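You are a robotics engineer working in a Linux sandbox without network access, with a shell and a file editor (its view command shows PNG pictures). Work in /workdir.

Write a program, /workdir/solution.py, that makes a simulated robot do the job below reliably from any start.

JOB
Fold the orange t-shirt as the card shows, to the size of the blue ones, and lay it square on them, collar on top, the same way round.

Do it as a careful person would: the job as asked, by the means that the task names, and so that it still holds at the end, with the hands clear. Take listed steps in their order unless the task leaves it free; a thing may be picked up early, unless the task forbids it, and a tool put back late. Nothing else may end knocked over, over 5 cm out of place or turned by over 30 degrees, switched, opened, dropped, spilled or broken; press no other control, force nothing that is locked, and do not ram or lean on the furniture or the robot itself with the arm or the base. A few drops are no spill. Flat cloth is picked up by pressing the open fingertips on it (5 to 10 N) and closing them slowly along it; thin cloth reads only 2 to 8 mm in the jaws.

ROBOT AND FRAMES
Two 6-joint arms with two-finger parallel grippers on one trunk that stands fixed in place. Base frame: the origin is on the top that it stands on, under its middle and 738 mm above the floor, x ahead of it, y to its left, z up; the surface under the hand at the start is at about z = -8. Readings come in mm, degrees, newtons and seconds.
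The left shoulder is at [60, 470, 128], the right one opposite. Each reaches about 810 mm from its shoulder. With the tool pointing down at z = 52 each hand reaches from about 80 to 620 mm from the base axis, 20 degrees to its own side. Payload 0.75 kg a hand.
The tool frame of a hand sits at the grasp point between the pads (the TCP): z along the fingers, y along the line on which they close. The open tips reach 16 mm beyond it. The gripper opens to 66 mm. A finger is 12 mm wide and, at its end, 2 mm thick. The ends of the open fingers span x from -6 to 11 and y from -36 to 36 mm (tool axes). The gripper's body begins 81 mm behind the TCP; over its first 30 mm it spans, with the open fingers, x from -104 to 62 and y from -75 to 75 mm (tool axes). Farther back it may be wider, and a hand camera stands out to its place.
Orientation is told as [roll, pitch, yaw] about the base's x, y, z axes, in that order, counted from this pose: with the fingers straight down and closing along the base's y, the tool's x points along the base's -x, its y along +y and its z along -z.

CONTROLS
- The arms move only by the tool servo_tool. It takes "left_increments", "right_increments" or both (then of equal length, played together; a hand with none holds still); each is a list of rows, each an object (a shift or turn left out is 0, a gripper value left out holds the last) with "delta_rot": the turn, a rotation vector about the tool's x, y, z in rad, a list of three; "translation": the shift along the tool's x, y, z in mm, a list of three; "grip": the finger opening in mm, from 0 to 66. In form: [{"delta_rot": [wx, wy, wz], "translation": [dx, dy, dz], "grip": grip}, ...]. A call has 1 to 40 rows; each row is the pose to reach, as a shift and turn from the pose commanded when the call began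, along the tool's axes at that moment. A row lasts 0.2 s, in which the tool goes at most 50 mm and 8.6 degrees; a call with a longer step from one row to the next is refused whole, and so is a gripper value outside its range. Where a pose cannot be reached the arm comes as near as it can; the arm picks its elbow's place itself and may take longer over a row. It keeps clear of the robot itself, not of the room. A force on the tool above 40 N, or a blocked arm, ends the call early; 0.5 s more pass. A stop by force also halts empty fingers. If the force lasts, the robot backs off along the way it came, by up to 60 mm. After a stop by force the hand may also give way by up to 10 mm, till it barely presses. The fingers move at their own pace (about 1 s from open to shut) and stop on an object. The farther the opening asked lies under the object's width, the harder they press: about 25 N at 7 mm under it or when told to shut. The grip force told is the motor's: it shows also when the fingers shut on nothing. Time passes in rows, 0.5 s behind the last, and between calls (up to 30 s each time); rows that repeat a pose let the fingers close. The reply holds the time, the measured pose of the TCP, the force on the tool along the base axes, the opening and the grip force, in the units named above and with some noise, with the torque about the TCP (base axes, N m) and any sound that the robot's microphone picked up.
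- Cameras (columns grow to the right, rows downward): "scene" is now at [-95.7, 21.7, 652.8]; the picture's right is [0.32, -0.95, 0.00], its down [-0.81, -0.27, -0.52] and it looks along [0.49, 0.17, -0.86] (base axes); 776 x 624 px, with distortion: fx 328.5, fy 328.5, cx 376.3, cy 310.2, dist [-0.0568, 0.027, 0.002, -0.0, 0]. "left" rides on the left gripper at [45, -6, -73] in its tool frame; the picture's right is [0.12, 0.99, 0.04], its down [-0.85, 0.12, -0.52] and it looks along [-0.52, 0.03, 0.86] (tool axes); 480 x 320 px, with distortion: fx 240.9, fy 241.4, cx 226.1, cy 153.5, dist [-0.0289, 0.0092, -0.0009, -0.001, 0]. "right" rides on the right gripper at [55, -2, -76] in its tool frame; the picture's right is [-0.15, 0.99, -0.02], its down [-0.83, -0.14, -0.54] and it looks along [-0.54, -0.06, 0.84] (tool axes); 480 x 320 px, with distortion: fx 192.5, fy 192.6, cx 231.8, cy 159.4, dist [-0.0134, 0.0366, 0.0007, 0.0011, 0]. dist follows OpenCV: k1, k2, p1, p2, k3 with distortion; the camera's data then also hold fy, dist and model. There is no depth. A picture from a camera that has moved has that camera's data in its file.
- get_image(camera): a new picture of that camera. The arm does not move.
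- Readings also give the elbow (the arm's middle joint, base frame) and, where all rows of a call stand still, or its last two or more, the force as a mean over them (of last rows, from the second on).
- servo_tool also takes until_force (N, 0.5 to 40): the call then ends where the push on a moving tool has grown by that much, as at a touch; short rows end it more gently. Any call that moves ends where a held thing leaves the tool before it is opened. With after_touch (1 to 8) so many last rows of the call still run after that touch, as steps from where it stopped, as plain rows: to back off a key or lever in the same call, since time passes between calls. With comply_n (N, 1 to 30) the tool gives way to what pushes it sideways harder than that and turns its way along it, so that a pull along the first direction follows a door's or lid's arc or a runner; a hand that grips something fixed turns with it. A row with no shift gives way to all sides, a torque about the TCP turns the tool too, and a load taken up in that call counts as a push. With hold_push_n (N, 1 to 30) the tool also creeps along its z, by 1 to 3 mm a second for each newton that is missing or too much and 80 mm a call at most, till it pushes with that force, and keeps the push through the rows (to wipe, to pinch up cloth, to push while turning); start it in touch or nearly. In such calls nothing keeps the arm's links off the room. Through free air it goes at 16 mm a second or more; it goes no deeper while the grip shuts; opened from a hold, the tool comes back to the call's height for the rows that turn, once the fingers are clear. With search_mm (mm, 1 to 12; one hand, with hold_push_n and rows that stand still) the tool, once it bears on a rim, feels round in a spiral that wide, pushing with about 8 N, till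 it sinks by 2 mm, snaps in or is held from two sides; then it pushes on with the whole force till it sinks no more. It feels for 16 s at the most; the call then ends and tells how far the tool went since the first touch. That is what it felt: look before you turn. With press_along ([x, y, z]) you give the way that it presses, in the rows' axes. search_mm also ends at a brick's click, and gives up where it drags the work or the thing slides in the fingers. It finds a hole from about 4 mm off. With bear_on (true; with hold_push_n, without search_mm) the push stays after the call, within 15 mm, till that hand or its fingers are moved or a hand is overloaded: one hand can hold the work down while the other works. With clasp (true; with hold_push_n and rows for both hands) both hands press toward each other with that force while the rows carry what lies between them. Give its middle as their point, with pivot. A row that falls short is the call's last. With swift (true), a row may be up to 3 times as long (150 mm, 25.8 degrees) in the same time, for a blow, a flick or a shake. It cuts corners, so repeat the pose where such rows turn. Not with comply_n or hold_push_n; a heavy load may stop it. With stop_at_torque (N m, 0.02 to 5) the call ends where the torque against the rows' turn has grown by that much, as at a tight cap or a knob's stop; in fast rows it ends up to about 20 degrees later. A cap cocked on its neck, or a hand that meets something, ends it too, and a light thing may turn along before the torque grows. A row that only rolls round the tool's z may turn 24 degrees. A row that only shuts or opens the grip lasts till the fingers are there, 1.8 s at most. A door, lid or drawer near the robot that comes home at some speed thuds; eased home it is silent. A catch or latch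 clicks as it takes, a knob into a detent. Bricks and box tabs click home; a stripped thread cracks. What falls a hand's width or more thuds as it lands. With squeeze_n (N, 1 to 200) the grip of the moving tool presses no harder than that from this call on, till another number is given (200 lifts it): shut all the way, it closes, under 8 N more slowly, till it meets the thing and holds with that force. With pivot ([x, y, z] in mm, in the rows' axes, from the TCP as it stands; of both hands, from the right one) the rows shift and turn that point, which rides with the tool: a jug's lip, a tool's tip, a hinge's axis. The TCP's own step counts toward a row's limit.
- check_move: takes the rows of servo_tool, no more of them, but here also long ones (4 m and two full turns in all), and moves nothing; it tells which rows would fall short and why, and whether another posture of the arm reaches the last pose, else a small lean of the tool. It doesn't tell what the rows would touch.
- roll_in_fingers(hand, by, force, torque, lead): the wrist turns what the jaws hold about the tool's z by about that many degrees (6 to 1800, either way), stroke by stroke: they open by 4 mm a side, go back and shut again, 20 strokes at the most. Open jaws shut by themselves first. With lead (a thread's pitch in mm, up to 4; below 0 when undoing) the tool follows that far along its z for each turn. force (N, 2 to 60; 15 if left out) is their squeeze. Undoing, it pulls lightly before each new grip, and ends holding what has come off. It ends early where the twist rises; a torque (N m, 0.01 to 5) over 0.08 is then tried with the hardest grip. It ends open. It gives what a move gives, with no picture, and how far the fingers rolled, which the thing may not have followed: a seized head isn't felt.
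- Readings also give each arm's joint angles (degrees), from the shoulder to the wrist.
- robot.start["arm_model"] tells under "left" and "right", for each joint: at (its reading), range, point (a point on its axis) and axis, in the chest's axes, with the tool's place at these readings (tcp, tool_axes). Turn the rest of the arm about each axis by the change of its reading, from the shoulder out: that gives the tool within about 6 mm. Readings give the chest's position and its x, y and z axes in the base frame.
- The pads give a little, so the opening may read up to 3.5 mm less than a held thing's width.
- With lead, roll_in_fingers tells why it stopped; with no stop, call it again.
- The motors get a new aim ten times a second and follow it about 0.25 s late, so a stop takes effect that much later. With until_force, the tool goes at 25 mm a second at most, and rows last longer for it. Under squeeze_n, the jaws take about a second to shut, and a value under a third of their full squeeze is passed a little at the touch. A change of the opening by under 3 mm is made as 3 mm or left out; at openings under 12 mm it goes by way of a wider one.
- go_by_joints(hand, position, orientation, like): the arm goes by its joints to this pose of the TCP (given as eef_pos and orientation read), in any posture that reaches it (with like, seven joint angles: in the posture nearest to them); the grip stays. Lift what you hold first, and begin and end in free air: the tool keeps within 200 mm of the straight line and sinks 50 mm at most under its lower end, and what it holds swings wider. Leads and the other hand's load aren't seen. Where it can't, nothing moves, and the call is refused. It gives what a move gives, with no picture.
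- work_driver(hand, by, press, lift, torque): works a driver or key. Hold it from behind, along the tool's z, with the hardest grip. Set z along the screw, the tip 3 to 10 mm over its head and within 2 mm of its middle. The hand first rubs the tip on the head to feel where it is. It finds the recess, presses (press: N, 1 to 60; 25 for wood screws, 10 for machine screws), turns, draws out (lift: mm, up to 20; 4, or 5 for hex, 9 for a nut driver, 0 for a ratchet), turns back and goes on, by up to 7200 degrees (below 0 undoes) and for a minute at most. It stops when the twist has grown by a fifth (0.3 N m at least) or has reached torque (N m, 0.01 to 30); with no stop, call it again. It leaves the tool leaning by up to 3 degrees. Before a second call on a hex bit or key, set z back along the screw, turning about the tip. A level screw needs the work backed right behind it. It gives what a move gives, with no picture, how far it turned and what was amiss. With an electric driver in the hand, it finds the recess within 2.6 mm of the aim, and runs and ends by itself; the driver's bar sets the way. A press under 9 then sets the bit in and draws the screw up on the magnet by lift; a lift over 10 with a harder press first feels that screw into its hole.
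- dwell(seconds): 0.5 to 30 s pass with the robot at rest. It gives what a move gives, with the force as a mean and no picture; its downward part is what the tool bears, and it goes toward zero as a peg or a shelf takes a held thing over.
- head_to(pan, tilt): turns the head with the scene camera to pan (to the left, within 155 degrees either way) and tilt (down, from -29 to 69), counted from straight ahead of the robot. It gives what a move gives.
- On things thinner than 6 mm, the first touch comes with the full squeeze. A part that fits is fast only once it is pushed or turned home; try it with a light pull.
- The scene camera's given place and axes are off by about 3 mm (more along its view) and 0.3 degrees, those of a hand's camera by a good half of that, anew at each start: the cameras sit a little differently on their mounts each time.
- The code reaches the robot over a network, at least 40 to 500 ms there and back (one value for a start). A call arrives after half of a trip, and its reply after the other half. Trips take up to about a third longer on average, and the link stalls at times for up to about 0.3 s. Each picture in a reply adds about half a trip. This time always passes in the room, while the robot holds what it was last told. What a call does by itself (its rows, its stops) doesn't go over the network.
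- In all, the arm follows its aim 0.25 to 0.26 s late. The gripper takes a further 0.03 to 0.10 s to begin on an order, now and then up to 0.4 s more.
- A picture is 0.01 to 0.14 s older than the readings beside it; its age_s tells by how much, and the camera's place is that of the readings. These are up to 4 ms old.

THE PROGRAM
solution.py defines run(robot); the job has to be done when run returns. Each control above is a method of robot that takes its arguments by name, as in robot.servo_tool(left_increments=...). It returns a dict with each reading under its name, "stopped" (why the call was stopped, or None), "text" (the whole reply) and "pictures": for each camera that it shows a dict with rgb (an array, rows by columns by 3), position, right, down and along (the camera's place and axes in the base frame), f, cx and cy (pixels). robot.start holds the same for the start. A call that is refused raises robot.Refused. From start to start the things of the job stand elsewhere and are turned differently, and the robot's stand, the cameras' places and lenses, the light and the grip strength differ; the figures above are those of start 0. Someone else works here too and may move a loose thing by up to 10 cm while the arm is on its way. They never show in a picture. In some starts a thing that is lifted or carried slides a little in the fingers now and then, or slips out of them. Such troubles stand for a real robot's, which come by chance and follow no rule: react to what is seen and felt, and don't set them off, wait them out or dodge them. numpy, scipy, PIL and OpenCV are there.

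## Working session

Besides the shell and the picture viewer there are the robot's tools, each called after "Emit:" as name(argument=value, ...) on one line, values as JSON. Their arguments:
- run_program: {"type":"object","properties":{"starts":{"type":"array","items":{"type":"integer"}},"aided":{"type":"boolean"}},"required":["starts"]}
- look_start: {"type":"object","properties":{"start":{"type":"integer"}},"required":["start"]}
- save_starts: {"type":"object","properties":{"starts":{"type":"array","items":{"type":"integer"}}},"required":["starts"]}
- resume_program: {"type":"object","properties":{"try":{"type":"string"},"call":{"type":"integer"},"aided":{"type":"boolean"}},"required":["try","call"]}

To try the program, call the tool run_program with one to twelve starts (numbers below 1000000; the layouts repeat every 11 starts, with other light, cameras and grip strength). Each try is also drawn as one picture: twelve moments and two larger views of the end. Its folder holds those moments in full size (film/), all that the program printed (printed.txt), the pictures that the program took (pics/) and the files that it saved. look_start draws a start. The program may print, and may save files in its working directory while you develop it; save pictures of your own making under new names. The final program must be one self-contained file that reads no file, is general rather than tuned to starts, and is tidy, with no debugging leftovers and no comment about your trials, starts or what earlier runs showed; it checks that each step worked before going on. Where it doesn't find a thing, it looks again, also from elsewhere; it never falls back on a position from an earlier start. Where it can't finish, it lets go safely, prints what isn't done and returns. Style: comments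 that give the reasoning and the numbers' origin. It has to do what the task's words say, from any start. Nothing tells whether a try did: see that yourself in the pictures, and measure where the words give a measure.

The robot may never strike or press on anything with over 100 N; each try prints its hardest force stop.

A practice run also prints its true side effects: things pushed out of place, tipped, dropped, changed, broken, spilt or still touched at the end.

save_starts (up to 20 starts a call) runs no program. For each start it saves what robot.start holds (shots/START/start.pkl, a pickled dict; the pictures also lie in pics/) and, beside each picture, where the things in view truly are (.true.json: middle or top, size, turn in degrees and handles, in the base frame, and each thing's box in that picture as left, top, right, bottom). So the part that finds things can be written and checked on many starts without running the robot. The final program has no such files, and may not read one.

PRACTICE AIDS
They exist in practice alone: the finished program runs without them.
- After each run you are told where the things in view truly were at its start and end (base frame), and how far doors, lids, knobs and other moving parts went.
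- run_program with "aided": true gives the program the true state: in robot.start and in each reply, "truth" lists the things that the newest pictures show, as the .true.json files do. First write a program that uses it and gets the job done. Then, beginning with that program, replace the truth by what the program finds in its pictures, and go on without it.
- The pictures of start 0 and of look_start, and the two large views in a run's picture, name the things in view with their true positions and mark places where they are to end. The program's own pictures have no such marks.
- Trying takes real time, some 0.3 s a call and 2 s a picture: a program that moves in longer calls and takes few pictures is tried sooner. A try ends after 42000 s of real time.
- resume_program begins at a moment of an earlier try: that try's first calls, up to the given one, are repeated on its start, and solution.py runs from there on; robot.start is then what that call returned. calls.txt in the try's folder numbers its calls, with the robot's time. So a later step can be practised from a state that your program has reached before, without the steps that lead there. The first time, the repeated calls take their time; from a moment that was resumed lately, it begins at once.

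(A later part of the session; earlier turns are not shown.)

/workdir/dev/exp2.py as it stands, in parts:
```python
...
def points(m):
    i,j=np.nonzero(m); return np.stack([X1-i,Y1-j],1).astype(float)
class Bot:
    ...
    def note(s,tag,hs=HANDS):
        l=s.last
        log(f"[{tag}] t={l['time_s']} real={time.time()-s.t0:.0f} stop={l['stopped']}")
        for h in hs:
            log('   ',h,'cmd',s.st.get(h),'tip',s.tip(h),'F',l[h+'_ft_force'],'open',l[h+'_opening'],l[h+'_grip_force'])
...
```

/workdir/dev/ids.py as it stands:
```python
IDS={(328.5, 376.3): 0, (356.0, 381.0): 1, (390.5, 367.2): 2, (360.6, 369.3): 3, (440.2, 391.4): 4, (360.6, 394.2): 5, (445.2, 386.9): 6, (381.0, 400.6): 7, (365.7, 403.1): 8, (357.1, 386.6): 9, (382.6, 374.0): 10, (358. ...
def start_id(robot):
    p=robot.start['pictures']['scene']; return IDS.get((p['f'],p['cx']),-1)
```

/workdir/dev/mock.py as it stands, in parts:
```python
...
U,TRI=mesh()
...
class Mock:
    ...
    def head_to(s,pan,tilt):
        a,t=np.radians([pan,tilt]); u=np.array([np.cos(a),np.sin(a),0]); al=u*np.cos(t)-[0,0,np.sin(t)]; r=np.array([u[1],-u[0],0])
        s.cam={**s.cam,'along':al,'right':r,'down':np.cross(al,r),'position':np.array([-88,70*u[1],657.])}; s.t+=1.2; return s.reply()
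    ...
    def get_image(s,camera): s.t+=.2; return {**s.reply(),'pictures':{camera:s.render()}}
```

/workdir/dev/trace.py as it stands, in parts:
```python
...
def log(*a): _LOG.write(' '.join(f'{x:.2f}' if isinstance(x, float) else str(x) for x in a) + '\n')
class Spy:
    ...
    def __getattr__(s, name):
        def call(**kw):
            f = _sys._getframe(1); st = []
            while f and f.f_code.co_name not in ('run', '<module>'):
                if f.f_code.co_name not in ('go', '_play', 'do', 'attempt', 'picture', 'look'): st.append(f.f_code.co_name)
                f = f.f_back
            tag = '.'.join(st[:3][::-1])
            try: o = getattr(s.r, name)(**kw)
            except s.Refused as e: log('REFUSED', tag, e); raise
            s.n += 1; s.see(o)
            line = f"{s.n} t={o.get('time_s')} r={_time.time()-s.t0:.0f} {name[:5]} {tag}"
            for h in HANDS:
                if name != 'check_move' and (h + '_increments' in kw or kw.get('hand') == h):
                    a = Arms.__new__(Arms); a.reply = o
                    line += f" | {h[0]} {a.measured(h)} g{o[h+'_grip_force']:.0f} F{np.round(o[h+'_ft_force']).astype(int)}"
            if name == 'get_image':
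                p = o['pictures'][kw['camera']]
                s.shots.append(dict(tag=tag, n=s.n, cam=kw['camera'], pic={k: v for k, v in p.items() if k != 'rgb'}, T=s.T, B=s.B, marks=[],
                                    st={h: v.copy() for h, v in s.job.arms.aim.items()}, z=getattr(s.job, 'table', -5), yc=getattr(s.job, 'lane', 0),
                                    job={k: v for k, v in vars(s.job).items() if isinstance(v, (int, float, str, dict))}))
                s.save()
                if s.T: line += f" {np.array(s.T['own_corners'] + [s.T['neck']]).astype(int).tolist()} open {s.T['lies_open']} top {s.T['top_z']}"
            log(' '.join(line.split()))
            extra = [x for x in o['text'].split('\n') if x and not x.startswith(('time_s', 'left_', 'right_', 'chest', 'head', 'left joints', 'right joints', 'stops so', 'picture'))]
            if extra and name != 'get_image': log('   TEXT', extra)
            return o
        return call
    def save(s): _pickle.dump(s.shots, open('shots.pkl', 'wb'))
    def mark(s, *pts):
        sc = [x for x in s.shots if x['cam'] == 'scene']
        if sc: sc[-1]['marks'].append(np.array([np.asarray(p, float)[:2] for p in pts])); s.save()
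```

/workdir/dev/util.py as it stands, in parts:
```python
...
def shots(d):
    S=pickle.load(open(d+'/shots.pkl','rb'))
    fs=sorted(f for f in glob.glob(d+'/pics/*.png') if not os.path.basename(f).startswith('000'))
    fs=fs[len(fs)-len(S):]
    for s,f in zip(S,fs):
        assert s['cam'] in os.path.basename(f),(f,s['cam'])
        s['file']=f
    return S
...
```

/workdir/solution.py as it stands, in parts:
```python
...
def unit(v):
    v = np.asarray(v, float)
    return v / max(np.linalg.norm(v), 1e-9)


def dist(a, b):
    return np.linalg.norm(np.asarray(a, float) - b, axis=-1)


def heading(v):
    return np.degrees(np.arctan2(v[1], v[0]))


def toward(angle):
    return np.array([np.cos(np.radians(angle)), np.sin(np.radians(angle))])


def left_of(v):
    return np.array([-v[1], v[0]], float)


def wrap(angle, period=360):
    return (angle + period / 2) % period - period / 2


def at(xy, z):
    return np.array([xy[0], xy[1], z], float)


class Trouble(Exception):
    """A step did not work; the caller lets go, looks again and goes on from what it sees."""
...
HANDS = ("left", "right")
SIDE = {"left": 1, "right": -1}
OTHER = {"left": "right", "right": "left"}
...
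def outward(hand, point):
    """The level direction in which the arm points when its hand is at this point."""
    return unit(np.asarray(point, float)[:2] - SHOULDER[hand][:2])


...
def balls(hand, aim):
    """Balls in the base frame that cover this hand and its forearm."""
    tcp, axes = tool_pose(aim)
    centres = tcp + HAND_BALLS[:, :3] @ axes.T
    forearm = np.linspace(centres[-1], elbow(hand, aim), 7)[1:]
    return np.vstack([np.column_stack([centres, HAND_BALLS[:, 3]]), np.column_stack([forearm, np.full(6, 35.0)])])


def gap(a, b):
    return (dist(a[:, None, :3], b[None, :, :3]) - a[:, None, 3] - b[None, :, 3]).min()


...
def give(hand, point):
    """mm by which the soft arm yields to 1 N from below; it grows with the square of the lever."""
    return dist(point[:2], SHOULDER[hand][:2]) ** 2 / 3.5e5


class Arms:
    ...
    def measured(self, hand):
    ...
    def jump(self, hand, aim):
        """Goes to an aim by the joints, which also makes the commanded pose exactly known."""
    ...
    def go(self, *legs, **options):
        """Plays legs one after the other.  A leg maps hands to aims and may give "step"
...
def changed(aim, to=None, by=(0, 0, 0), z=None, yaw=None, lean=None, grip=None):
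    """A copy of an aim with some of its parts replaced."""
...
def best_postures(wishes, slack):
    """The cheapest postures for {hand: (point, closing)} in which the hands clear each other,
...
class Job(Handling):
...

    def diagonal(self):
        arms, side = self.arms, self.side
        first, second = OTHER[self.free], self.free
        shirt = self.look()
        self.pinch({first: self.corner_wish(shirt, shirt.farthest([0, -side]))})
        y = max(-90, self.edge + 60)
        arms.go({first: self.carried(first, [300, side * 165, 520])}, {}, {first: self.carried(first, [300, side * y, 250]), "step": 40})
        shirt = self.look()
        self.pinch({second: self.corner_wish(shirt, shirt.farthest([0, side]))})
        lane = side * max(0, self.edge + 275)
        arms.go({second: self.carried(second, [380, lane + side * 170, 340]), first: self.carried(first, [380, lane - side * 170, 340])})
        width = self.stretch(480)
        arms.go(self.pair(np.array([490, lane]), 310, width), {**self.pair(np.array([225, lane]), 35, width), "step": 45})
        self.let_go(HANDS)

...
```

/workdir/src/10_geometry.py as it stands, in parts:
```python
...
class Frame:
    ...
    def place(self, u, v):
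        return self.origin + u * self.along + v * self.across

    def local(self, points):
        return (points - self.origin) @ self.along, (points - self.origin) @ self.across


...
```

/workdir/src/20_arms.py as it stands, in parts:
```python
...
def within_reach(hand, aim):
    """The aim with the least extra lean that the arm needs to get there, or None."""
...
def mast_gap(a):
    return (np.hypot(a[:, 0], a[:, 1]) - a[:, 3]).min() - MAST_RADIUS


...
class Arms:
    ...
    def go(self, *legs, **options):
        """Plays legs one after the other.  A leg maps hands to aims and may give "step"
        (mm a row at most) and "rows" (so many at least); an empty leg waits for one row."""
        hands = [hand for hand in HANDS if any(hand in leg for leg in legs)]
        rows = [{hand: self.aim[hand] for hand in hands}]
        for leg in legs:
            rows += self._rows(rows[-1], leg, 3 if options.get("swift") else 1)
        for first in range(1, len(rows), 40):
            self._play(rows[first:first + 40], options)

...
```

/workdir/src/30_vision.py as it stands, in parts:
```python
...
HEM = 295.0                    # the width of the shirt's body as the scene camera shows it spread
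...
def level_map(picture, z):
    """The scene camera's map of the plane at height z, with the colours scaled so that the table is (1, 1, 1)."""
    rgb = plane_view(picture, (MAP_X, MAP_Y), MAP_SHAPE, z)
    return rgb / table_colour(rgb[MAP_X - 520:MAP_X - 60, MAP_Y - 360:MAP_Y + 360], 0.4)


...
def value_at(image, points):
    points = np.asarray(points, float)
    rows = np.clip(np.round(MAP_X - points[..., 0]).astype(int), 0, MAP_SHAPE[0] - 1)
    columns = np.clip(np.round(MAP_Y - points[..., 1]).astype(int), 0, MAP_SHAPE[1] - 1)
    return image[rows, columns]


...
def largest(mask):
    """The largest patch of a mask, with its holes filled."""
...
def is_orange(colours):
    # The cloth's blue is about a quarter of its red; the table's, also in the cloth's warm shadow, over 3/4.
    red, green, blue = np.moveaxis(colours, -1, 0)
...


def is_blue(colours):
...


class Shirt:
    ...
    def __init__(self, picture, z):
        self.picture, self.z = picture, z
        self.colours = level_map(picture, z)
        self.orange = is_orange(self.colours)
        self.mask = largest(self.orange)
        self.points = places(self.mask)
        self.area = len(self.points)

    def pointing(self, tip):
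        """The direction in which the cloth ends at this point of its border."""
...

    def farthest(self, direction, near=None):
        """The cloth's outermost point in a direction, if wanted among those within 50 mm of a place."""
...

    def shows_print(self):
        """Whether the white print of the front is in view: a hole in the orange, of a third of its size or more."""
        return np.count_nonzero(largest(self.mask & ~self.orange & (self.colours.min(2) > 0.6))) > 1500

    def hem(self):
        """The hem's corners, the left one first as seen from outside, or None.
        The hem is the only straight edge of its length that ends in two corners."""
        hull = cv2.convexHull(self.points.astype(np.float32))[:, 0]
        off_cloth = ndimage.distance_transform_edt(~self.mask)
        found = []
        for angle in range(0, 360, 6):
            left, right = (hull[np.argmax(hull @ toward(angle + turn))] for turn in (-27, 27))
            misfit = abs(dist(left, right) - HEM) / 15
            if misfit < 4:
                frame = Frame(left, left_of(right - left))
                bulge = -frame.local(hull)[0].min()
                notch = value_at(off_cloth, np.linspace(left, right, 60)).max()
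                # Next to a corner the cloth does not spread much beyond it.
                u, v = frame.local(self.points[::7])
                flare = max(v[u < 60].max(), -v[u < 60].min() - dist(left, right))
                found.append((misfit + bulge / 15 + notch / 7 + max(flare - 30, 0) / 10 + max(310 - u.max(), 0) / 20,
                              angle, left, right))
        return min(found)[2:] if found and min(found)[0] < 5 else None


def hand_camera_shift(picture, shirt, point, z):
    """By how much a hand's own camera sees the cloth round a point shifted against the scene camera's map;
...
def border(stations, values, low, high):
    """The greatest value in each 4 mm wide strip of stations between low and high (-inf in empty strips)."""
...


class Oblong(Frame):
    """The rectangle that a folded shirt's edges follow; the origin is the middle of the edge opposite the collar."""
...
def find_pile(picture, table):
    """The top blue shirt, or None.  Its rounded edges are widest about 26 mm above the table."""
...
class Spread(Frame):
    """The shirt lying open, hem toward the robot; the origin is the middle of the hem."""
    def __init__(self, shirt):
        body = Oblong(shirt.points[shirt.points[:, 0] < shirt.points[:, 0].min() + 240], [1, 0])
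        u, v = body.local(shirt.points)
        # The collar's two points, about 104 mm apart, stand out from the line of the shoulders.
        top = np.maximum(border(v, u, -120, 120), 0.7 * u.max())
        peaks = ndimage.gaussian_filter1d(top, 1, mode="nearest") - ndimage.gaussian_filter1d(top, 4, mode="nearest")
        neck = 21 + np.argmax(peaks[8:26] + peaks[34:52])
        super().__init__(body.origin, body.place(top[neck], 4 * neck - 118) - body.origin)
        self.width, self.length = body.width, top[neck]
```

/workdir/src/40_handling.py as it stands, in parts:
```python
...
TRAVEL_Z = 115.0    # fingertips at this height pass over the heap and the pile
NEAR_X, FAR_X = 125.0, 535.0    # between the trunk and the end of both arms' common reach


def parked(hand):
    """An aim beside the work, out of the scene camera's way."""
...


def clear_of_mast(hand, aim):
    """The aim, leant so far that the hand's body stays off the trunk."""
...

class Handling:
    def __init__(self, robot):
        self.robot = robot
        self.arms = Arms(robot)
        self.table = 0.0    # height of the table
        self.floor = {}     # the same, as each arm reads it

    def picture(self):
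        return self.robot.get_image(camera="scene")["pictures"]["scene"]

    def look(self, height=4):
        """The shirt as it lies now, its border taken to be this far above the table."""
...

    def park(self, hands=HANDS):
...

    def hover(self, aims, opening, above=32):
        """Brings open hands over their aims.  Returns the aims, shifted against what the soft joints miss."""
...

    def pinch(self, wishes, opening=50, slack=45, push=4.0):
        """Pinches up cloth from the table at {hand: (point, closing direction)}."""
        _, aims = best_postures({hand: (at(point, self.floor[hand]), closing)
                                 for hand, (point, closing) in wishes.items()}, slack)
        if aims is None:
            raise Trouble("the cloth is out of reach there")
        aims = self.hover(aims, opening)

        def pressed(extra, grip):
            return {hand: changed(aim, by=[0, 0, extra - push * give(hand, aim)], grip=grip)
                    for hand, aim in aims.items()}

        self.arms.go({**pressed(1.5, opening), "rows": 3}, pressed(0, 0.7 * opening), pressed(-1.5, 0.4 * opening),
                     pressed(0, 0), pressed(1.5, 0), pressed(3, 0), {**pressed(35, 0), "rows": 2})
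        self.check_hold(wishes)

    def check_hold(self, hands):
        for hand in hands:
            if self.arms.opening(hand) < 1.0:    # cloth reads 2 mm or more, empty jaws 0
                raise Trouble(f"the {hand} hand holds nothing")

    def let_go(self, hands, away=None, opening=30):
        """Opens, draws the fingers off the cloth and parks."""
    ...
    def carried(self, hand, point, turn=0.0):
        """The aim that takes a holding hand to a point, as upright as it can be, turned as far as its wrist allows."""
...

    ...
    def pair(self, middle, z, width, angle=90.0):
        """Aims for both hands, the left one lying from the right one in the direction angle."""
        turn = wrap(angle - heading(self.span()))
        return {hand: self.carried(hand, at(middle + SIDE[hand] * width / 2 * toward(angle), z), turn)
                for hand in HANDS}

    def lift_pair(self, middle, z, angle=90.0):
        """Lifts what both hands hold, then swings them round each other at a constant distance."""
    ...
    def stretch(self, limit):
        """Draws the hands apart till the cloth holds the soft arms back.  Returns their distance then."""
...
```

```bash
cd /workdir && python3 - <<'E'
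s=open('src/30_vision.py').read()
s=s.replace('max(310 - u.max(), 0) / 20','max(250 - u.max(), 0) / 20')
s=s.replace('''    def shows_print(self):
        """Whether the white print of the front is in view: a hole in the orange, of a third of its size or more."""
        return np.count_nonzero(largest(self.mask & ~self.orange & (self.colours.min(2) > 0.6))) > 1500
''','''    def print_area(self):
        """How much of the front's white print, about 5000 mm2 in all, is in view."""
        return np.count_nonzero(largest(self.mask & ~self.orange & (self.colours.min(2) > 0.6)))

    def notch(self, a, b):
        """How far the cloth falls back from the line between two of its points."""
        return dist(np.linspace(a, b, 30)[:, None], self.points[None, ::7]).min(1).max()
''')
s=s.replace('''        off_cloth = ndimage.distance_transform_edt(~self.mask)
''','').replace('''                notch = value_at(off_cloth, np.linspace(left, right, 60)).max()
''','').replace('''                found.append((misfit + bulge / 15 + notch / 7 + max(flare - 30, 0) / 10 + max(250 - u.max(), 0) / 20,
                              angle, left, right))''','''                misfit += bulge / 15 + self.notch(left, right) / 7 + max(flare - 30, 0) / 10
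                found.append((misfit + max(250 - u.max(), 0) / 20, angle, left, right))''')
s=s.replace('''        return dist(np.linspace(a, b, 30)[:, None], self.points[None, ::7]).min(1).max()''','''        return value_at(self.distance, np.linspace(a, b, 60)).max()''')
s=s.replace('''        self.area = len(self.points)
''','''        self.area = len(self.points)
        self.distance = cv2.distanceTransform((~self.mask).astype(np.uint8), cv2.DIST_L2, 5)
''')
open('src/30_vision.py','w').write(s)

s=open('src/40_handling.py').read()
a=s.index('    def pinch('); b=s.index('    def check_hold')
s=s[:a]+'''    def correct(self, aims, shirt, points, height=3):
        """Shifts hovering hands' aims to where their own cameras see these points of the shirt."""
        for hand, aim in aims.items():
            shift = hand_camera_shift(self.picture(hand), shirt, points[hand], self.floor[hand] + height)
            self.robot.note(shift, points[hand])  #DEV
            if shift is None: shift = np.zeros(2)  #DEV
            if shift is None:
                raise Trouble("the shirt is not where it was seen")
            aims[hand] = changed(aim, by=at(shift, 0))
        return aims

    def stances(self, wishes, slack):
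        return best_postures({hand: (at(point, self.floor[hand]), closing)
                              for hand, (point, closing) in wishes.items()}, slack)

    def pinch(self, shirt, wishes, opening=44, slack=45, push=5.0, lift=30):
        """Pinches up cloth from the table at {hand: (point, closing direction)}."""
        for point, closing in wishes.values(): self.robot.mark(point - closing * opening / 2, point + closing * opening / 2)  #DEV
        aims = self.stances(wishes, slack)[1]
        if aims is None:
            raise Trouble("the cloth is out of reach there")
        aims = self.correct(self.hover(aims, opening), shirt, {hand: wish[0] for hand, wish in wishes.items()})

        def pressed(extra, grip):
            return {hand: changed(aim, by=[0, 0, extra - push * give(hand, aim)], grip=grip)
                    for hand, aim in aims.items()}

        self.arms.go({**pressed(1.5, opening), "rows": 3}, pressed(0, 0.8 * opening), pressed(-1.5, 0.4 * opening),
                     pressed(0, 0), pressed(1.5, 0), pressed(3, 0), {**pressed(lift, 0), "rows": 2})
        self.check_hold(wishes)

'''+s[b:]
s=s.replace('''    def picture(self):
        return self.robot.get_image(camera="scene")["pictures"]["scene"]''','''    def picture(self, camera="scene"):
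        return self.robot.get_image(camera=camera)["pictures"][camera]''')
s=s.replace('''class Handling:''','''def apart(aims):
    """The aims, with two hands leant away from each other as far as their bodies need."""
    if len(aims) == 1:
        return aims
    for extra in range(0, 60, 4):
        leant = {hand: clear_of_mast(hand, changed(aim, lean=aim[4:6] + extra * unit(aims[OTHER[hand]][:2] - aim[:2])))
                 for hand, aim in aims.items()}
        if gap(*(balls(hand, aim) for hand, aim in leant.items())) > 20:
            return leant
    raise Trouble("the hands would be in each other's way")


def tip_wish(shirt, tip, depth=14):
    """Where and along which line to close the fingers on a corner: they straddle it and pleat up all its layers.
    The less cloth stands out beyond the grip, the less can stay folded over when it is laid down."""
    out = shirt.pointing(tip)
    return tip - depth * out, left_of(out)


class Handling:''')
s=s.replace('''        return {hand: self.carried(hand, at(middle + SIDE[hand] * width / 2 * toward(angle), z), turn)
                for hand in HANDS}''','''        return apart({hand: self.carried(hand, at(middle + SIDE[hand] * width / 2 * toward(angle), self.floor[hand] + z),
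                                         turn) for hand in HANDS})''')
s=s.replace("NEAR_X, FAR_X = 125.0, 535.0    # between the trunk and the end of both arms' common reach\n","")
open('src/40_handling.py','w').write(s)

s=open('dev/trace.py').read()
s=s.replace("    def save(s)","""    def note(s, *a):
        log('   note', *a); s.shots[-1]['note'] = a; s.save()
    def snap(s, *cams):
        for c in cams or ['scene']: s.get_image(camera=c); s.shots[-1]['snap'] = True; s.save()
    def save(s)""")
s=s.replace("'picture', 'look')","'picture', 'look', 'snap', 'work', '<lambda>', 'spread_step')")
s=s.replace("sc = [x for x in s.shots if x['cam'] == 'scene']","sc = [x for x in s.shots if x['cam'] == 'scene' and not x.get('snap')]")
s=s.replace("if s.T: line +=","if s.T and kw['camera'] == 'scene': line +=")
open('dev/trace.py','w').write(s)
E
cat > src/50_spreading.py <<'E'
# ---------------------------------------------------------------------------
# Step 1 of the card: face down, spread flat.
# ---------------------------------------------------------------------------

HEM_X = 110.0    # the spread shirt reaches from here, just before the trunk, to the end of the arms' common reach


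class Spreading(Handling):
    def survey(self):
        """Feels for the table with both hands and finds the pile."""
        for hand in HANDS:
            self.arms.jump(hand, parked(hand))
        self.robot.head_to(pan=0, tilt=54)
        picture = self.picture()
        colours = level_map(picture, 0.0)
        room = ndimage.distance_transform_edt(~(largest(is_orange(colours)) | largest(is_blue(colours))))
        aims = {}
        for hand in HANDS:
            spots = np.array([(x, y * SIDE[hand]) for y in (130, 200, 270, 340) for x in (440, 480, 330, 140)], float)
            spot = spots[np.argmax(np.minimum(value_at(room, spots), 60))]
            aims[hand] = changed(parked(hand), to=at(spot, -12), yaw=heading(outward(hand, spot)))
        aims = self.hover(aims, 20)
        self.arms.go({**aims, "rows": 4})
        self.floor = {hand: self.arms.measured(hand)[2] for hand in HANDS}
        self.table = float(np.mean(list(self.floor.values())))
        self.park()
        self.pile = find_pile(self.picture(), self.table)
        self.far_hand = "left" if self.pile.middle[1] < 0 else "right"
        self.pile_hand = OTHER[self.far_hand]
        self.side = SIDE[self.far_hand]
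        x, y = self.pile.points[:, 0], self.pile.points[:, 1] * self.side
        self.edge = float(y.max())
        self.lane = self.side * max(0.0, float((y + np.where(x > HEM_X + 230, 220, 180)).max()))

    def draw_out(self):
        """Takes the heap in its middle and drags it away from the pile, so that an end of the shirt trails."""
        arms, side = self.arms, self.side
        middle = self.look(35).points.mean(0)
        hand = self.far_hand if middle[1] * side > -30 else self.pile_hand
        aim = changed(parked(hand), to=at(middle, self.table + 48), yaw=heading(outward(hand, middle)))
        arms.go({hand: changed(aim, z=140)}, {hand: aim, "step": 35},
                *[{hand: changed(aim, by=[0, 0, -1.5 * k], grip=0)} for k in (1, 2, 3, 4)],
                {hand: changed(aim, z=200, grip=0)})
        self.check_hold([hand])
        y = max(-70, self.edge + 80)
        arms.go({hand: self.carried(hand, [320, side * y, 370])},
                {hand: self.carried(hand, [320, side * (y + 320), 45]), "step": 45})
        self.let_go([hand])

    def pass_on(self, hand):
        """Lets the shirt hang from one hand, trails its lowest point on the table and takes that with the other."""
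        arms, side, other = self.arms, self.side, OTHER[hand]
        if hand == self.pile_hand:
            hang, end = 165, max(-90, self.edge + 60)
        else:
            hang = max(-20, self.edge + 90)
            end = hang + 270
        if arms.aim[other][6] == 0:
            arms.go({hand: self.carried(hand, at(arms.aim[hand][:2], 330))},
                    {hand: self.carried(hand, at(arms.aim[hand][:2], 420)), other: changed(arms.aim[other], grip=50)})
        arms.go({hand: self.carried(hand, [300, side * hang, 530]), other: parked(other)}, {},
                {hand: self.carried(hand, [300, side * end, 250]), "step": 40})
        self.check_hold([hand])
        shirt = self.look()
        self.pinch(shirt, {other: tip_wish(shirt, shirt.farthest([0, SIDE[other]]), 17)})

    def lay_diagonally(self, shirt):
        """From any grip the lowest point is a far end of the shirt, so passing it on ends with one hand at a
        corner of the hem and the other at the opposite shoulder.  Laid down so, it shows a third corner."""
        arms, side = self.arms, self.side
        self.pinch(shirt, {self.pile_hand: tip_wish(shirt, shirt.farthest([0, -side]), 17)}, slack=90)
        self.pass_on(self.pile_hand)
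        self.pass_on(self.far_hand)
        y = side * (max(-90, self.edge + 45) + 235)
        arms.go(self.pair([360, y], 340, 380))
        width = self.stretch(485)
        arms.go(self.pair([490, y], 310, width), {**self.pair([225, y], 30, width), "step": 45})
        self.let_go(HANDS)

    def lay_by_side(self, shirt, corner, sleeve):
        """Lays the shirt across the table from a corner of the hem and a sleeve; the hem then lies open."""
        self.pinch(shirt, {self.pile_hand: tip_wish(shirt, corner), self.far_hand: tip_wish(shirt, sleeve)}, slack=90)
        y = self.side * (max(-10, self.edge + 75) + 140)
        self.lift_pair(np.array([380, y]), 380)
        width = self.stretch(380)
        self.arms.go(self.pair([500, y], 340, width), {**self.pair([220, y], 40, width), "step": 45},
                     {**self.pair([165, y], 14, width), "step": 30})
        self.let_go(HANDS)

    def lay_by_hem(self, shirt, left, right):
        """Lets the shirt hang from the hem's corners, if it can be with the left hand at the first, and lays it
        down toward the robot."""
        for a, b in ((left, right), (right, left)):
            wishes = {hand: tip_wish(shirt, tip) for hand, tip in zip(HANDS, (a, b))}
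            if abs(wrap(heading(a - b) - 90)) < 140 and self.stances(wishes, 90)[1]:
                break
        else:
            return self.fetch(shirt, max(left, right, key=np.linalg.norm), np.array([300, self.lane]) - (left + right) / 2)
        self.pinch(shirt, wishes, slack=90)
        self.lift_pair(np.array([380, self.lane]), 450)
        width = self.stretch(HEM + 5)
        self.robot.snap()  #DEV
        self.arms.go({**self.pair([550, self.lane], 420, width), "step": 35},
                     {**self.pair([HEM_X + 70, self.lane], 40, width), "step": 45},
                     {**self.pair([HEM_X, self.lane], 12, width), "step": 30})
        self.let_go(HANDS, away={hand: np.array([-15, 15 * SIDE[hand]]) for hand in HANDS})

    def fetch(self, shirt, tip, way):
        hand = "left" if tip[1] + way[1] / 2 > 0 else "right"
        self.pinch(shirt, {hand: tip_wish(shirt, tip)}, slack=90)
        self.arms.go({hand: self.carried(hand, at(tip + way, 50))})
        self.let_go([hand])

    def hang_by_shoulders(self, shirt, spread):
        u, v = spread.local(shirt.points)
        wishes = {}
        for hand in HANDS:
            out = min(self.shoulder_v, border(u, SIDE[hand] * v, spread.length - 70, spread.length - 60).max() - 14)
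            edge = spread.place(border(SIDE[hand] * v, u, out - 2, out + 2)[0], SIDE[hand] * out)
            wishes[hand] = tip_wish(shirt, edge, 11)
        self.pinch(shirt, wishes, opening=36)
        return dist(wishes["left"][0], wishes["right"][0])

    def lay_by_shoulders(self, shirt, spread):
        """Hung from the shoulders, hem and sleeves drop out of their folds; trailing on the table keeps them flat."""
        width = self.hang_by_shoulders(shirt, spread)
        self.arms.go(self.pair([340, self.lane], 230, width), self.pair([170, self.lane], 430, width))
        self.check_hold(HANDS)
        width = self.stretch(width + 30)
        self.robot.snap()  #DEV
        self.arms.go({**self.pair([HEM_X - 20, self.lane], 400, width), "step": 25},
                     {**self.pair([HEM_X + 325, self.lane], 45, width), "step": 40},
                     {**self.pair([HEM_X + 390, self.lane], 12, width), "step": 30})
        self.let_go(HANDS, away={hand: np.array([10, 15 * SIDE[hand]]) for hand in HANDS})

    def turn_face_down(self, shirt, spread):
        """Lays the shirt sideways from the shoulders, front first, so that the hem can be taken the other way round."""
        width = self.hang_by_shoulders(shirt, spread)
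        angle, y = 90 - 90 * self.side, max(-40, self.edge + 70)
        self.lift_pair(np.array([290, self.side * y]), 420, angle)
        self.arms.go({**self.pair([280, self.side * 220], 130, width, angle), "step": 40},
                     self.pair([280, self.side * 220], 60, width, angle))
        self.let_go(HANDS)

    def spread_step(self, shirt, last):
        """Takes the next step toward the spread shirt; returns its name, or None when the shirt lies ready."""
        hem = shirt.hem()
        if last == "diagonal":
            corner, third = shirt.farthest([-0.3, -self.side]), shirt.farthest([1, -0.5 * self.side])
            if shirt.notch(corner, third) < 18 and abs(dist(corner, third) - HEM) < 55:
                self.lay_by_hem(shirt, third, corner)
                return "hem"
            if dist(corner, third) > 170:
                self.lay_by_side(shirt, corner, third)
                return "side"
        elif hem is not None:
            spread = Spread(shirt) if shirt.area > 100000 and abs(heading(hem[0] - hem[1]) - 90) < 25 else None
            if spread is None or spread.length < 355:
                self.lay_by_hem(shirt, *(hem[::-1] if shirt.print_area() > 300 and last != "turn" else hem))
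                return "hem"
            log('spread', spread.width, spread.length, heading(spread.along), shirt.area)  #DEV
            if shirt.print_area() > 1500:
                self.turn_face_down(shirt, spread)
                return "turn"
            if last == "shoulders":
                return None
            self.lay_by_shoulders(shirt, spread)
            return "shoulders"
        self.lay_diagonally(shirt)
        return "diagonal"


E
cat > src/60_folding.py <<'E'
# ---------------------------------------------------------------------------
# Steps 2 to 4 of the card.
# ---------------------------------------------------------------------------


class Folding(Spreading):
    def carry_over(self, shirt, wishes, ways, rest, opening=44):
        """Folds: pinches the cloth and takes each grip along its way in an arch, to end rest mm above the table."""
        self.pinch(shirt, wishes, opening=opening, slack=60, lift=14)
        starts = {hand: self.arms.aim[hand][:2] for hand in wishes}
        # An arch of half the way would hold the cloth taut over the fold; a lower one rolls it and drags nothing.
        self.arms.go(*[{**apart({hand: self.carried(hand, at(starts[hand] + share * way, self.floor[hand] + rest * base
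                                                             + rise * np.linalg.norm(way)))
                                 for hand, way in ways.items()}), "step": 32}
                       for share, rise, base in ((0.2, 0.25, 0.7), (0.5, 0.36, 0.8), (0.85, 0.14, 1.3), (1, 0, 1))])
        self.check_hold(wishes)
        self.robot.snap()  #DEV
        self.let_go(list(wishes), away={hand: 12 * unit(way) for hand, way in ways.items()}, opening=24)

    def fold_side(self, shirt, spread, side):
        u, v = spread.local(shirt.points)
        corner = shirt.points[np.argmax(side * v - u)]
        sleeve = shirt.points[np.argmax(side * v + 0.6 * u)]
        wishes = [tip_wish(shirt, sleeve, 13), tip_wish(shirt, corner)]
        ways = [-side * spread.across * (2 * side * spread.local(wish[0])[1] - self.pile.width - 4) for wish in wishes]
        near = "left" if side > 0 else "right"
        hands = (near, OTHER[near])
        if self.two_handed and self.stances(dict(zip(hands, wishes)), 60)[1]:
            self.carry_over(shirt, dict(zip(hands, wishes)), dict(zip(hands, ways)), 18)
        else:
            self.carry_over(shirt, {near: wishes[0]}, {near: ways[0]}, 20)
            shirt = self.look()
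            tip = shirt.farthest(side * spread.across - spread.along, corner)
            self.carry_over(shirt, {near: tip_wish(shirt, tip)}, {near: ways[1] + corner - tip}, 15)

    def fold_hem_up(self, shirt, spread):
        strip = Oblong(shirt.points, spread.along)
        log('strip', strip.width, strip.length, heading(strip.along))  #DEV
        wishes = {hand: tip_wish(shirt, shirt.farthest(SIDE[hand] * strip.across - strip.along), 17) for hand in HANDS}
        fold = strip.length - self.pile.length
        ways = {hand: strip.along * (2 * (fold - strip.local(wish[0])[0]) - 10) for hand, wish in wishes.items()}
        self.carry_over(shirt, wishes, ways, 26, opening=50)

    def turn_onto_pile(self, shirt, spread):
        arms, hand, pile = self.arms, self.pile_hand, self.pile
        packet = Oblong(shirt.points, spread.along)
        log('packet', packet.width, packet.length, heading(packet.along))  #DEV
        depth, lean, opening = 24, self.scoop_lean, 64
        arm = heading(outward(hand, packet.origin))
        goal = pile.place(depth, 0)
        _, yaw, end_yaw = min((max(abs(yaw - arm), abs(yaw + turn - heading(outward(hand, goal)))), yaw, yaw + turn)
                              for yaw in arm + wrap(heading(packet.along) + np.array([90, -90]) - arm)
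                              for turn in wrap(heading(-pile.along) - heading(packet.along)) + np.array([0, 360, -360]))
        aim = np.array([*packet.place(depth, 0), self.floor[hand] + opening / 2 * np.sin(np.radians(lean)), yaw,
                        *(lean * packet.along), opening])
        aim = self.correct(self.hover({hand: aim}, opening, 42), shirt, {hand: packet.origin}, 12)[hand]
        aim[2] -= 3 * give(hand, aim)
        arms.go({hand: aim, "rows": 3}, *[{hand: changed(aim, by=[0, 0, -0.07 * lean * k + 1.5 * (k % 2)], grip=max(0, opening - 16 * k))}
                                        for k in range(1, 6)])
        self.robot.snap('scene', hand)  #DEV
        self.check_hold([hand])
        hang, top = packet.length - depth, self.floor[hand] + 40
        aim = arms.aim[hand]
        arms.go({hand: changed(aim, to=at(aim[:2] + 0.35 * hang * packet.along, 0.65 * hang), lean=0), "step": 35},
                {hand: changed(aim, to=at(aim[:2] + 0.7 * hang * packet.along, hang + 80), lean=0), "step": 35})
        self.robot.snap()  #DEV
        above = changed(aim, to=at(goal + (hang + 15) * pile.along, top + hang + 40), yaw=end_yaw, lean=0)
        arms.go({hand: above, "step": 35})
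        self.robot.snap()  #DEV
        arms.go({hand: changed(above, to=at(goal + 0.6 * hang * pile.along, top + 0.72 * hang), lean=20 * pile.along), "step": 30},
                {hand: changed(above, to=at(goal + 0.15 * hang * pile.along, top + 0.3 * hang), lean=40 * pile.along), "step": 30},
                {hand: changed(above, to=at(goal, top + 16), lean=55 * pile.along), "step": 20})
        self.robot.snap('scene', hand)  #DEV
        aim = arms.aim[hand]
        arms.go({hand: changed(aim, by=[0, 0, 3], grip=20)}, {hand: changed(aim, by=[0, 0, 6], grip=20)},
                {hand: changed(aim, by=at(-45 * pile.along, 20), grip=20), "step": 20})
        self.park()


E
cat > dev/exp4.py <<'E'
def run(robot):
    sid = start_id(robot)
    robot = Spy(robot); job = robot.job = Folding(robot)
    job.shoulder_v = (120, 138, 155)[sid % 3]; job.two_handed = sid % 2 == 1 or sid in (2, 6); job.scoop_lean = (0, 25)[sid // 3 % 2]
    log('variants', job.shoulder_v, job.two_handed, job.scoop_lean)
    job.survey()
    def attempt(f):
        try: return f()
        except Trouble as e:
            log('TROUBLE', e); job.let_go(HANDS); return 'trouble'
    attempt(job.draw_out)
    attempt(lambda: job.lay_diagonally(job.look())); last = 'diagonal'
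    for k in range(6):
        shirt = job.look()
        if k == 5 and last != 'shoulders': return
        last = attempt(lambda: job.spread_step(shirt, last)); log('STEP', last)
        if last is None: break
    else: job.look(); return
    spread = Spread(shirt)
    attempt(lambda: job.fold_side(shirt, spread, -job.side))
    attempt(lambda: job.fold_side(job.look(), spread, job.side))
    attempt(lambda: job.fold_hem_up(job.look(8), spread))
    attempt(lambda: job.turn_onto_pile(job.look(12), spread))
    job.look(50)
E
cat > dev/build.sh <<'E'
#!/bin/sh
cd /workdir && cat src/*.py dev/trace.py dev/ids.py $1 > solution.py
E
chmod +x dev/build.sh; dev/build.sh dev/exp4.py; cat dev/runmock.py; grep -n "def \|class " dev/mock.py; sed -n '/def get_image/,$p' dev/mock.py
```

```text
import sys,os,runpy,time,shutil,traceback; sys.path.insert(0,'/workdir/dev')
from mock import *
state=sys.argv[1]
for st in map(int,sys.argv[2].split(',')):
    d=f'/workdir/runs/mock_start{st}'; shutil.rmtree(d,ignore_errors=True); os.makedirs(d+'/pics'); os.chdir(d); t=time.time()
    m=Mock(st,state,seed=st+100*int(sys.argv[3]) if len(sys.argv)>3 else st)
    try: runpy.run_path('/workdir/solution.py')['run'](m)
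    except Exception: traceback.print_exc()
    S=pickle.load(open('shots.pkl','rb')) if os.path.exists('shots.pkl') else []
    for k,(im,s) in enumerate(zip(m.pics[1:],S)): cv2.imwrite(f'pics/{k+1:03d}_{s["cam"]}.png',im[:,:,::-1])
    print('start',st,'robot s',round(m.t),'busy',round(m.busy),'real',round(time.time()-t))
8:def mesh(h=19):
20:def colour(E):
30:class Mock:
31:    class Refused(Exception): pass
32:    def __init__(s,start,state='heap',seed=0,sol=None):
51:    def step(s,pins,dt=.02):
68:    def truth(s):
71:    def reply(s):
77:    def actual(s,h):
84:    def go_by_joints(s,hand,position,orientation):
86:    def dwell(s,seconds): s.t+=seconds; return s.reply()
87:    def check_move(s,**k): return {**s.reply(),'text':'all rows are reached'}
88:    def head_to(s,pan,tilt):
91:    def servo_tool(s,swift=False,**kw):
115:    def render(s):
128:    def get_image(s,camera): s.t+=.2; return {**s.reply(),'pictures':{camera:s.render()}}
    def get_image(s,camera): s.t+=.2; return {**s.reply(),'pictures':{camera:s.render()}}
```

```bash
cd /workdir && sed -n '1,19p;32,50p;91,114p' dev/mock.py | cut -c1-220
cat > dev/mocktest.py <<'E'
def run(robot):
    import os
    sid = start_id(robot); M = robot
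    robot = Spy(robot); job = robot.job = Folding(robot)
    job.shoulder_v = (120, 138, 155)[sid % 3]; job.two_handed = True; job.scoop_lean = (0, 25)[sid // 3 % 2]
    job.survey(); log('lane', job.lane, job.edge)
    def attempt(f):
        try: return f()
        except Trouble as e:
            log('TROUBLE', e); job.let_go(HANDS); return 'trouble'
    def reset():
        M.flat(HEM_X, job.lane); return job.look()
    what = os.environ.get('W', 'sthf')
    if 's' in what: shirt = reset(); attempt(lambda: job.lay_by_shoulders(shirt, Spread(shirt))); job.look()
    if 't' in what:
        shirt = reset(); attempt(lambda: job.turn_face_down(shirt, Spread(shirt)))
        log('STEP', attempt(lambda: job.spread_step(job.look(), 'turn'))); job.look()
    if 'f' in what:
        shirt = reset(); spread = Spread(shirt)
        attempt(lambda: job.fold_side(shirt, spread, -job.side))
        attempt(lambda: job.fold_side(job.look(), spread, job.side))
        attempt(lambda: job.fold_hem_up(job.look(8), spread))
        attempt(lambda: job.turn_onto_pile(job.look(12), spread))
        job.look(50)
E
```

```text
"""Crude offline stand-in: ideal arms + single-layer PBD cloth. Only for catching coding errors."""
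import sys,pickle,json,os; sys.path.insert(0,'/workdir/dev')
from util import *
from scipy.spatial import Delaunay
HALF=np.array([[0,0],[147,0],[140,255],[172,240],[222,305],[128,385],[55,402],[50,412],[0,400]],float)
if os.path.exists('/workdir/dev/half.npy'): HALF=np.load('/workdir/dev/half.npy')
POLY=np.vstack([HALF[1:],(HALF*[-1,1])[-2:0:-1]])
def mesh(h=19):
    B=np.vstack([np.linspace(a,b,max(1,round(np.linalg.norm(b-a)/h)),endpoint=False) for a,b in zip(POLY,np.roll(POLY,-1,0))])
    c=POLY.astype(np.float32)
    I=[(x+(j%2)*h/2,y) for j,y in enumerate(np.arange(0,430,h*.866)) for x in np.arange(-14*h,260,h)]
    U=np.vstack([B,[p for p in I if cv2.pointPolygonTest(c,(float(p[0]),float(p[1])),True)>h*.5]])
    T=Delaunay(U).simplices; T=T[[cv2.pointPolygonTest(c,tuple(map(float,U[t].mean(0))),True)>1 for t in T]]
    return U,T
U,TRI=mesh()
ED={}
for t in TRI:
    for k in range(3): ED.setdefault(tuple(sorted((t[k],t[k-1]))),[]).append(t[k-2])
E=np.array(list(ED)); EB=np.array([v for v in ED.values() if len(v)==2])
    def __init__(s,start,state='heap',seed=0,sol=None):
        s.rng=np.random.default_rng(seed); s.sol=sol
        s0=pickle.load(open(f'/workdir/shots/{start}/start.pkl','rb')); s.cam=s0['pictures']['scene']
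        th=json.load(open(f'/workdir/shots/{start%11}/pics/000_scene.true.json'))['things']
        s.blue=sorted([t for t in th if 'blue' in t['name']],key=lambda t:t['top_z']); c=[t for t in th if 'orange' in t['name']][0]['centre']
        s.z=s.blue[1]['top_z']-40; s.t=0; s.busy=0; s.pics=[]
        s.pose={h:(np.array(s0[h+'_eef_pos'],float),rpy(*s0[h+'_orientation'])) for h in('left','right')}
        s.grip={h:66. for h in s.pose}; s.held={}; s.land=np.zeros(len(U))
        s.pilepoly=np.array(s.blue[1]['corners'],np.float32)[:,:2]
        if state=='heap':
            a=s.rng.uniform(0,6.28); W=(U-U.mean(0))@np.array([[np.cos(a),np.sin(a)],[-np.sin(a),np.cos(a)]])*[1,s.rng.choice([-1,1])]
            s.X=np.column_stack([W+c[:2],np.full(len(U),s.z+450.)])+s.rng.normal(0,2,(len(U),3)); s.V=np.zeros_like(s.X)
            i=s.rng.integers(len(U)); p=np.array([c[0],c[1],s.z+450.]); s.X+=p-s.X[i]
            for k in range(260): s.step({0:([i],(p-[0,0,max(0,k-120)*3])[None])})
            for k in range(30): s.step({})
        else:
            y0=100 if s.blue[1]['centre'][1]<0 else -90
            s.X=np.column_stack([U[:,1]+120,y0-U[:,0]*(-1 if state=='down' else 1),np.full(len(U),s.z+2.)]); s.V=np.zeros_like(s.X)
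        s.start={**s.reply(),'arm_model':s0['arm_model'],'pictures':{'scene':s.render()}}
    def servo_tool(s,swift=False,**kw):
        inc={k.split('_')[0]:v for k,v in kw.items() if k.endswith('increments')}; json.dumps(kw)
        n={len(v) for v in inc.values()}; assert len(n)==1 and 1<=max(n)<=40
        base=dict(s.pose); f=3 if swift else 1; awake=0
        for k in range(max(n)+2):
            prev={h:s.actual(h)+16*s.pose[h][1][:,2] for h in s.pose}
            for h,rows in inc.items():
                r=rows[min(k,len(rows)-1)]; p0,R0=base[h]; p=p0+R0@r['translation']; R=R0@Rot.from_rotvec(r['delta_rot']).as_matrix()
                assert np.linalg.norm(p-s.pose[h][0])<=50*f and np.degrees(Rot.from_matrix(R.T@s.pose[h][1]).magnitude())<=8.6*f
                s.pose[h]=(p,R); g=r.get('grip',s.grip[h]); assert 0<=g<=66
                tip=p+16*R[:,2]
                if tip[2]<s.z-20: print('MOCK: deep',h,tip)
                if g<3 and s.grip[h]>=3:
                    d=np.linalg.norm(s.X[:,:2]-tip[:2],axis=1)+np.maximum(0,abs(s.X[:,2]-tip[2])-50)
                    i=np.nonzero(d<max(13,d.min()+1))[0]
                    if d.min()<22: s.held[h]=i[np.argsort(d[i])]
                if g>8: s.held.pop(h,None)
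                s.grip[h]=g
            if s.held: awake=4
            if awake:
                awake-=1; s.busy+=.2; cur={h:s.actual(h)+16*s.pose[h][1][:,2] for h in s.held}
                for j in range(1,11): s.step({h:(i,np.tile(prev[h]+(cur[h]-prev[h])*j/10+[0,0,4],(len(i),1))) for h,i in s.held.items()})
            s.t+=.2
        return s.reply()
```

```bash
cd /workdir && python3 - <<'E'
import numpy as np
np.save('dev/half.npy',np.array([[0,0],[150,0],[150,255],[190,248],[228,335],[138,395],[60,415],[52,430],[0,420]],float))
s=open('dev/mock.py').read()
s=s.replace("    def step(s,pins","""    def flat(s,x,y):
        s.X=np.column_stack([U[:,1]+x,y+U[:,0],np.full(len(U),s.z+2.)]); s.V=np.zeros_like(s.X); s.held={}
    def step(s,pins""",1)
open('dev/mock.py','w').write(s)
s=open('src/20_arms.py').read()
s=s.replace('''        for first in range(1, len(rows), 40):''','''        g = min(gap(*(balls(hand, within_reach(hand, row.get(hand, self.aim[hand]))) for hand in HANDS)) for row in rows[::2])  #DEV
        m = min(mast_gap(balls(hand, row[hand])) for row in rows[1:] for hand in row) if len(rows) > 1 and hands else 99  #DEV
        if g < 10 or m < 8: log('GAP', g, m)  #DEV
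        for first in range(1, len(rows), 40):''')
open('src/20_arms.py','w').write(s)
E
dev/build.sh dev/mocktest.py; (python3 dev/runmock.py down 4,7,1 & python3 dev/runmock.py down 9,10,5; wait) 2>&1 | tail -30; grep -E -A1 "TROUBLE|GAP" runs/mock_start{4,7,1,9,10,5}/log.txt | cut -c1-200;  grep -E "lane|strip|packet|STEP" runs/mock_start{4,7,1,9,10,5}/log.txt | cut -c1-100
```

```text
start 9 robot s 131 busy 49 real 8
start 10 robot s 131 busy 49 real 8
start 5 robot s 134 busy 50 real 8
start 4 robot s 134 busy 52 real 8
start 7 robot s 133 busy 50 real 8
start 1 robot s 131 busy 49 real 8
runs/mock_start1/log.txt:TROUBLE there is no smooth way for the hands
runs/mock_start1/log.txt-79 t=127.6 r=8 servo let_go | l [300. 440. 320. 0. 0. -0. 30.] g0 F[0 0 4] | r [ 387.3 -212.9 361.4 -89. 6.3 4.9 30. ] g0 F[0 0 4]
--
runs/mock_start9/log.txt:GAP 119.47 6.62
runs/mock_start9/log.txt-39 t=62.8 r=4 servo lay_by_hem.let_go | l [ 95. 67. 99. -41.8 0. -0. 30. ] g0 F[0 0 4] | r [ 95. -241. 99. 167.5 0. 0. 30. ] g0 F[0 0 4]
runs/mock_start9/log.txt:GAP 148.59 6.62
runs/mock_start9/log.txt-40 t=67.6 r=4 servo lay_by_hem.let_go.park | l [300. 440. 230. 0. 0. -0. 50.] g0 F[0 0 4] | r [ 300. -440. 230. 0. 0. 0. 50.] g0 F[0 0 4]
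runs/mock_start4/log.txt:lane 112.00 -68.00
runs/mock_start4/log.txt:STEP hem
runs/mock_start4/log.txt:strip 161.02 422.14 0.28
runs/mock_start4/log.txt:packet 168.07 208.33 1.43
runs/mock_start7/log.txt:lane 0.00 -313.00
runs/mock_start7/log.txt:STEP hem
runs/mock_start7/log.txt:strip 174.04 422.24 0.56
runs/mock_start7/log.txt:packet 177.04 214.32 -0.63
runs/mock_start1/log.txt:lane 97.00 -123.00
runs/mock_start1/log.txt:STEP hem
runs/mock_start1/log.txt:strip 163.50 422.00 -0.00
runs/mock_start1/log.txt:packet 167.51 217.39 0.79
runs/mock_start9/log.txt:lane -87.00 -93.00
runs/mock_start9/log.txt:STEP hem
runs/mock_start9/log.txt:strip 185.01 421.40 -0.26
runs/mock_start9/log.txt:packet 179.32 222.99 -0.06
runs/mock_start10/log.txt:lane -0.00 -236.00
runs/mock_start10/log.txt:STEP hem
runs/mock_start10/log.txt:strip 178.00 421.50 -0.06
runs/mock_start10/log.txt:packet 174.02 238.15 0.36
runs/mock_start5/log.txt:lane -71.00 -149.00
runs/mock_start5/log.txt:STEP hem
runs/mock_start5/log.txt:strip 182.01 421.22 0.26
runs/mock_start5/log.txt:packet 182.37 221.71 -0.14
```

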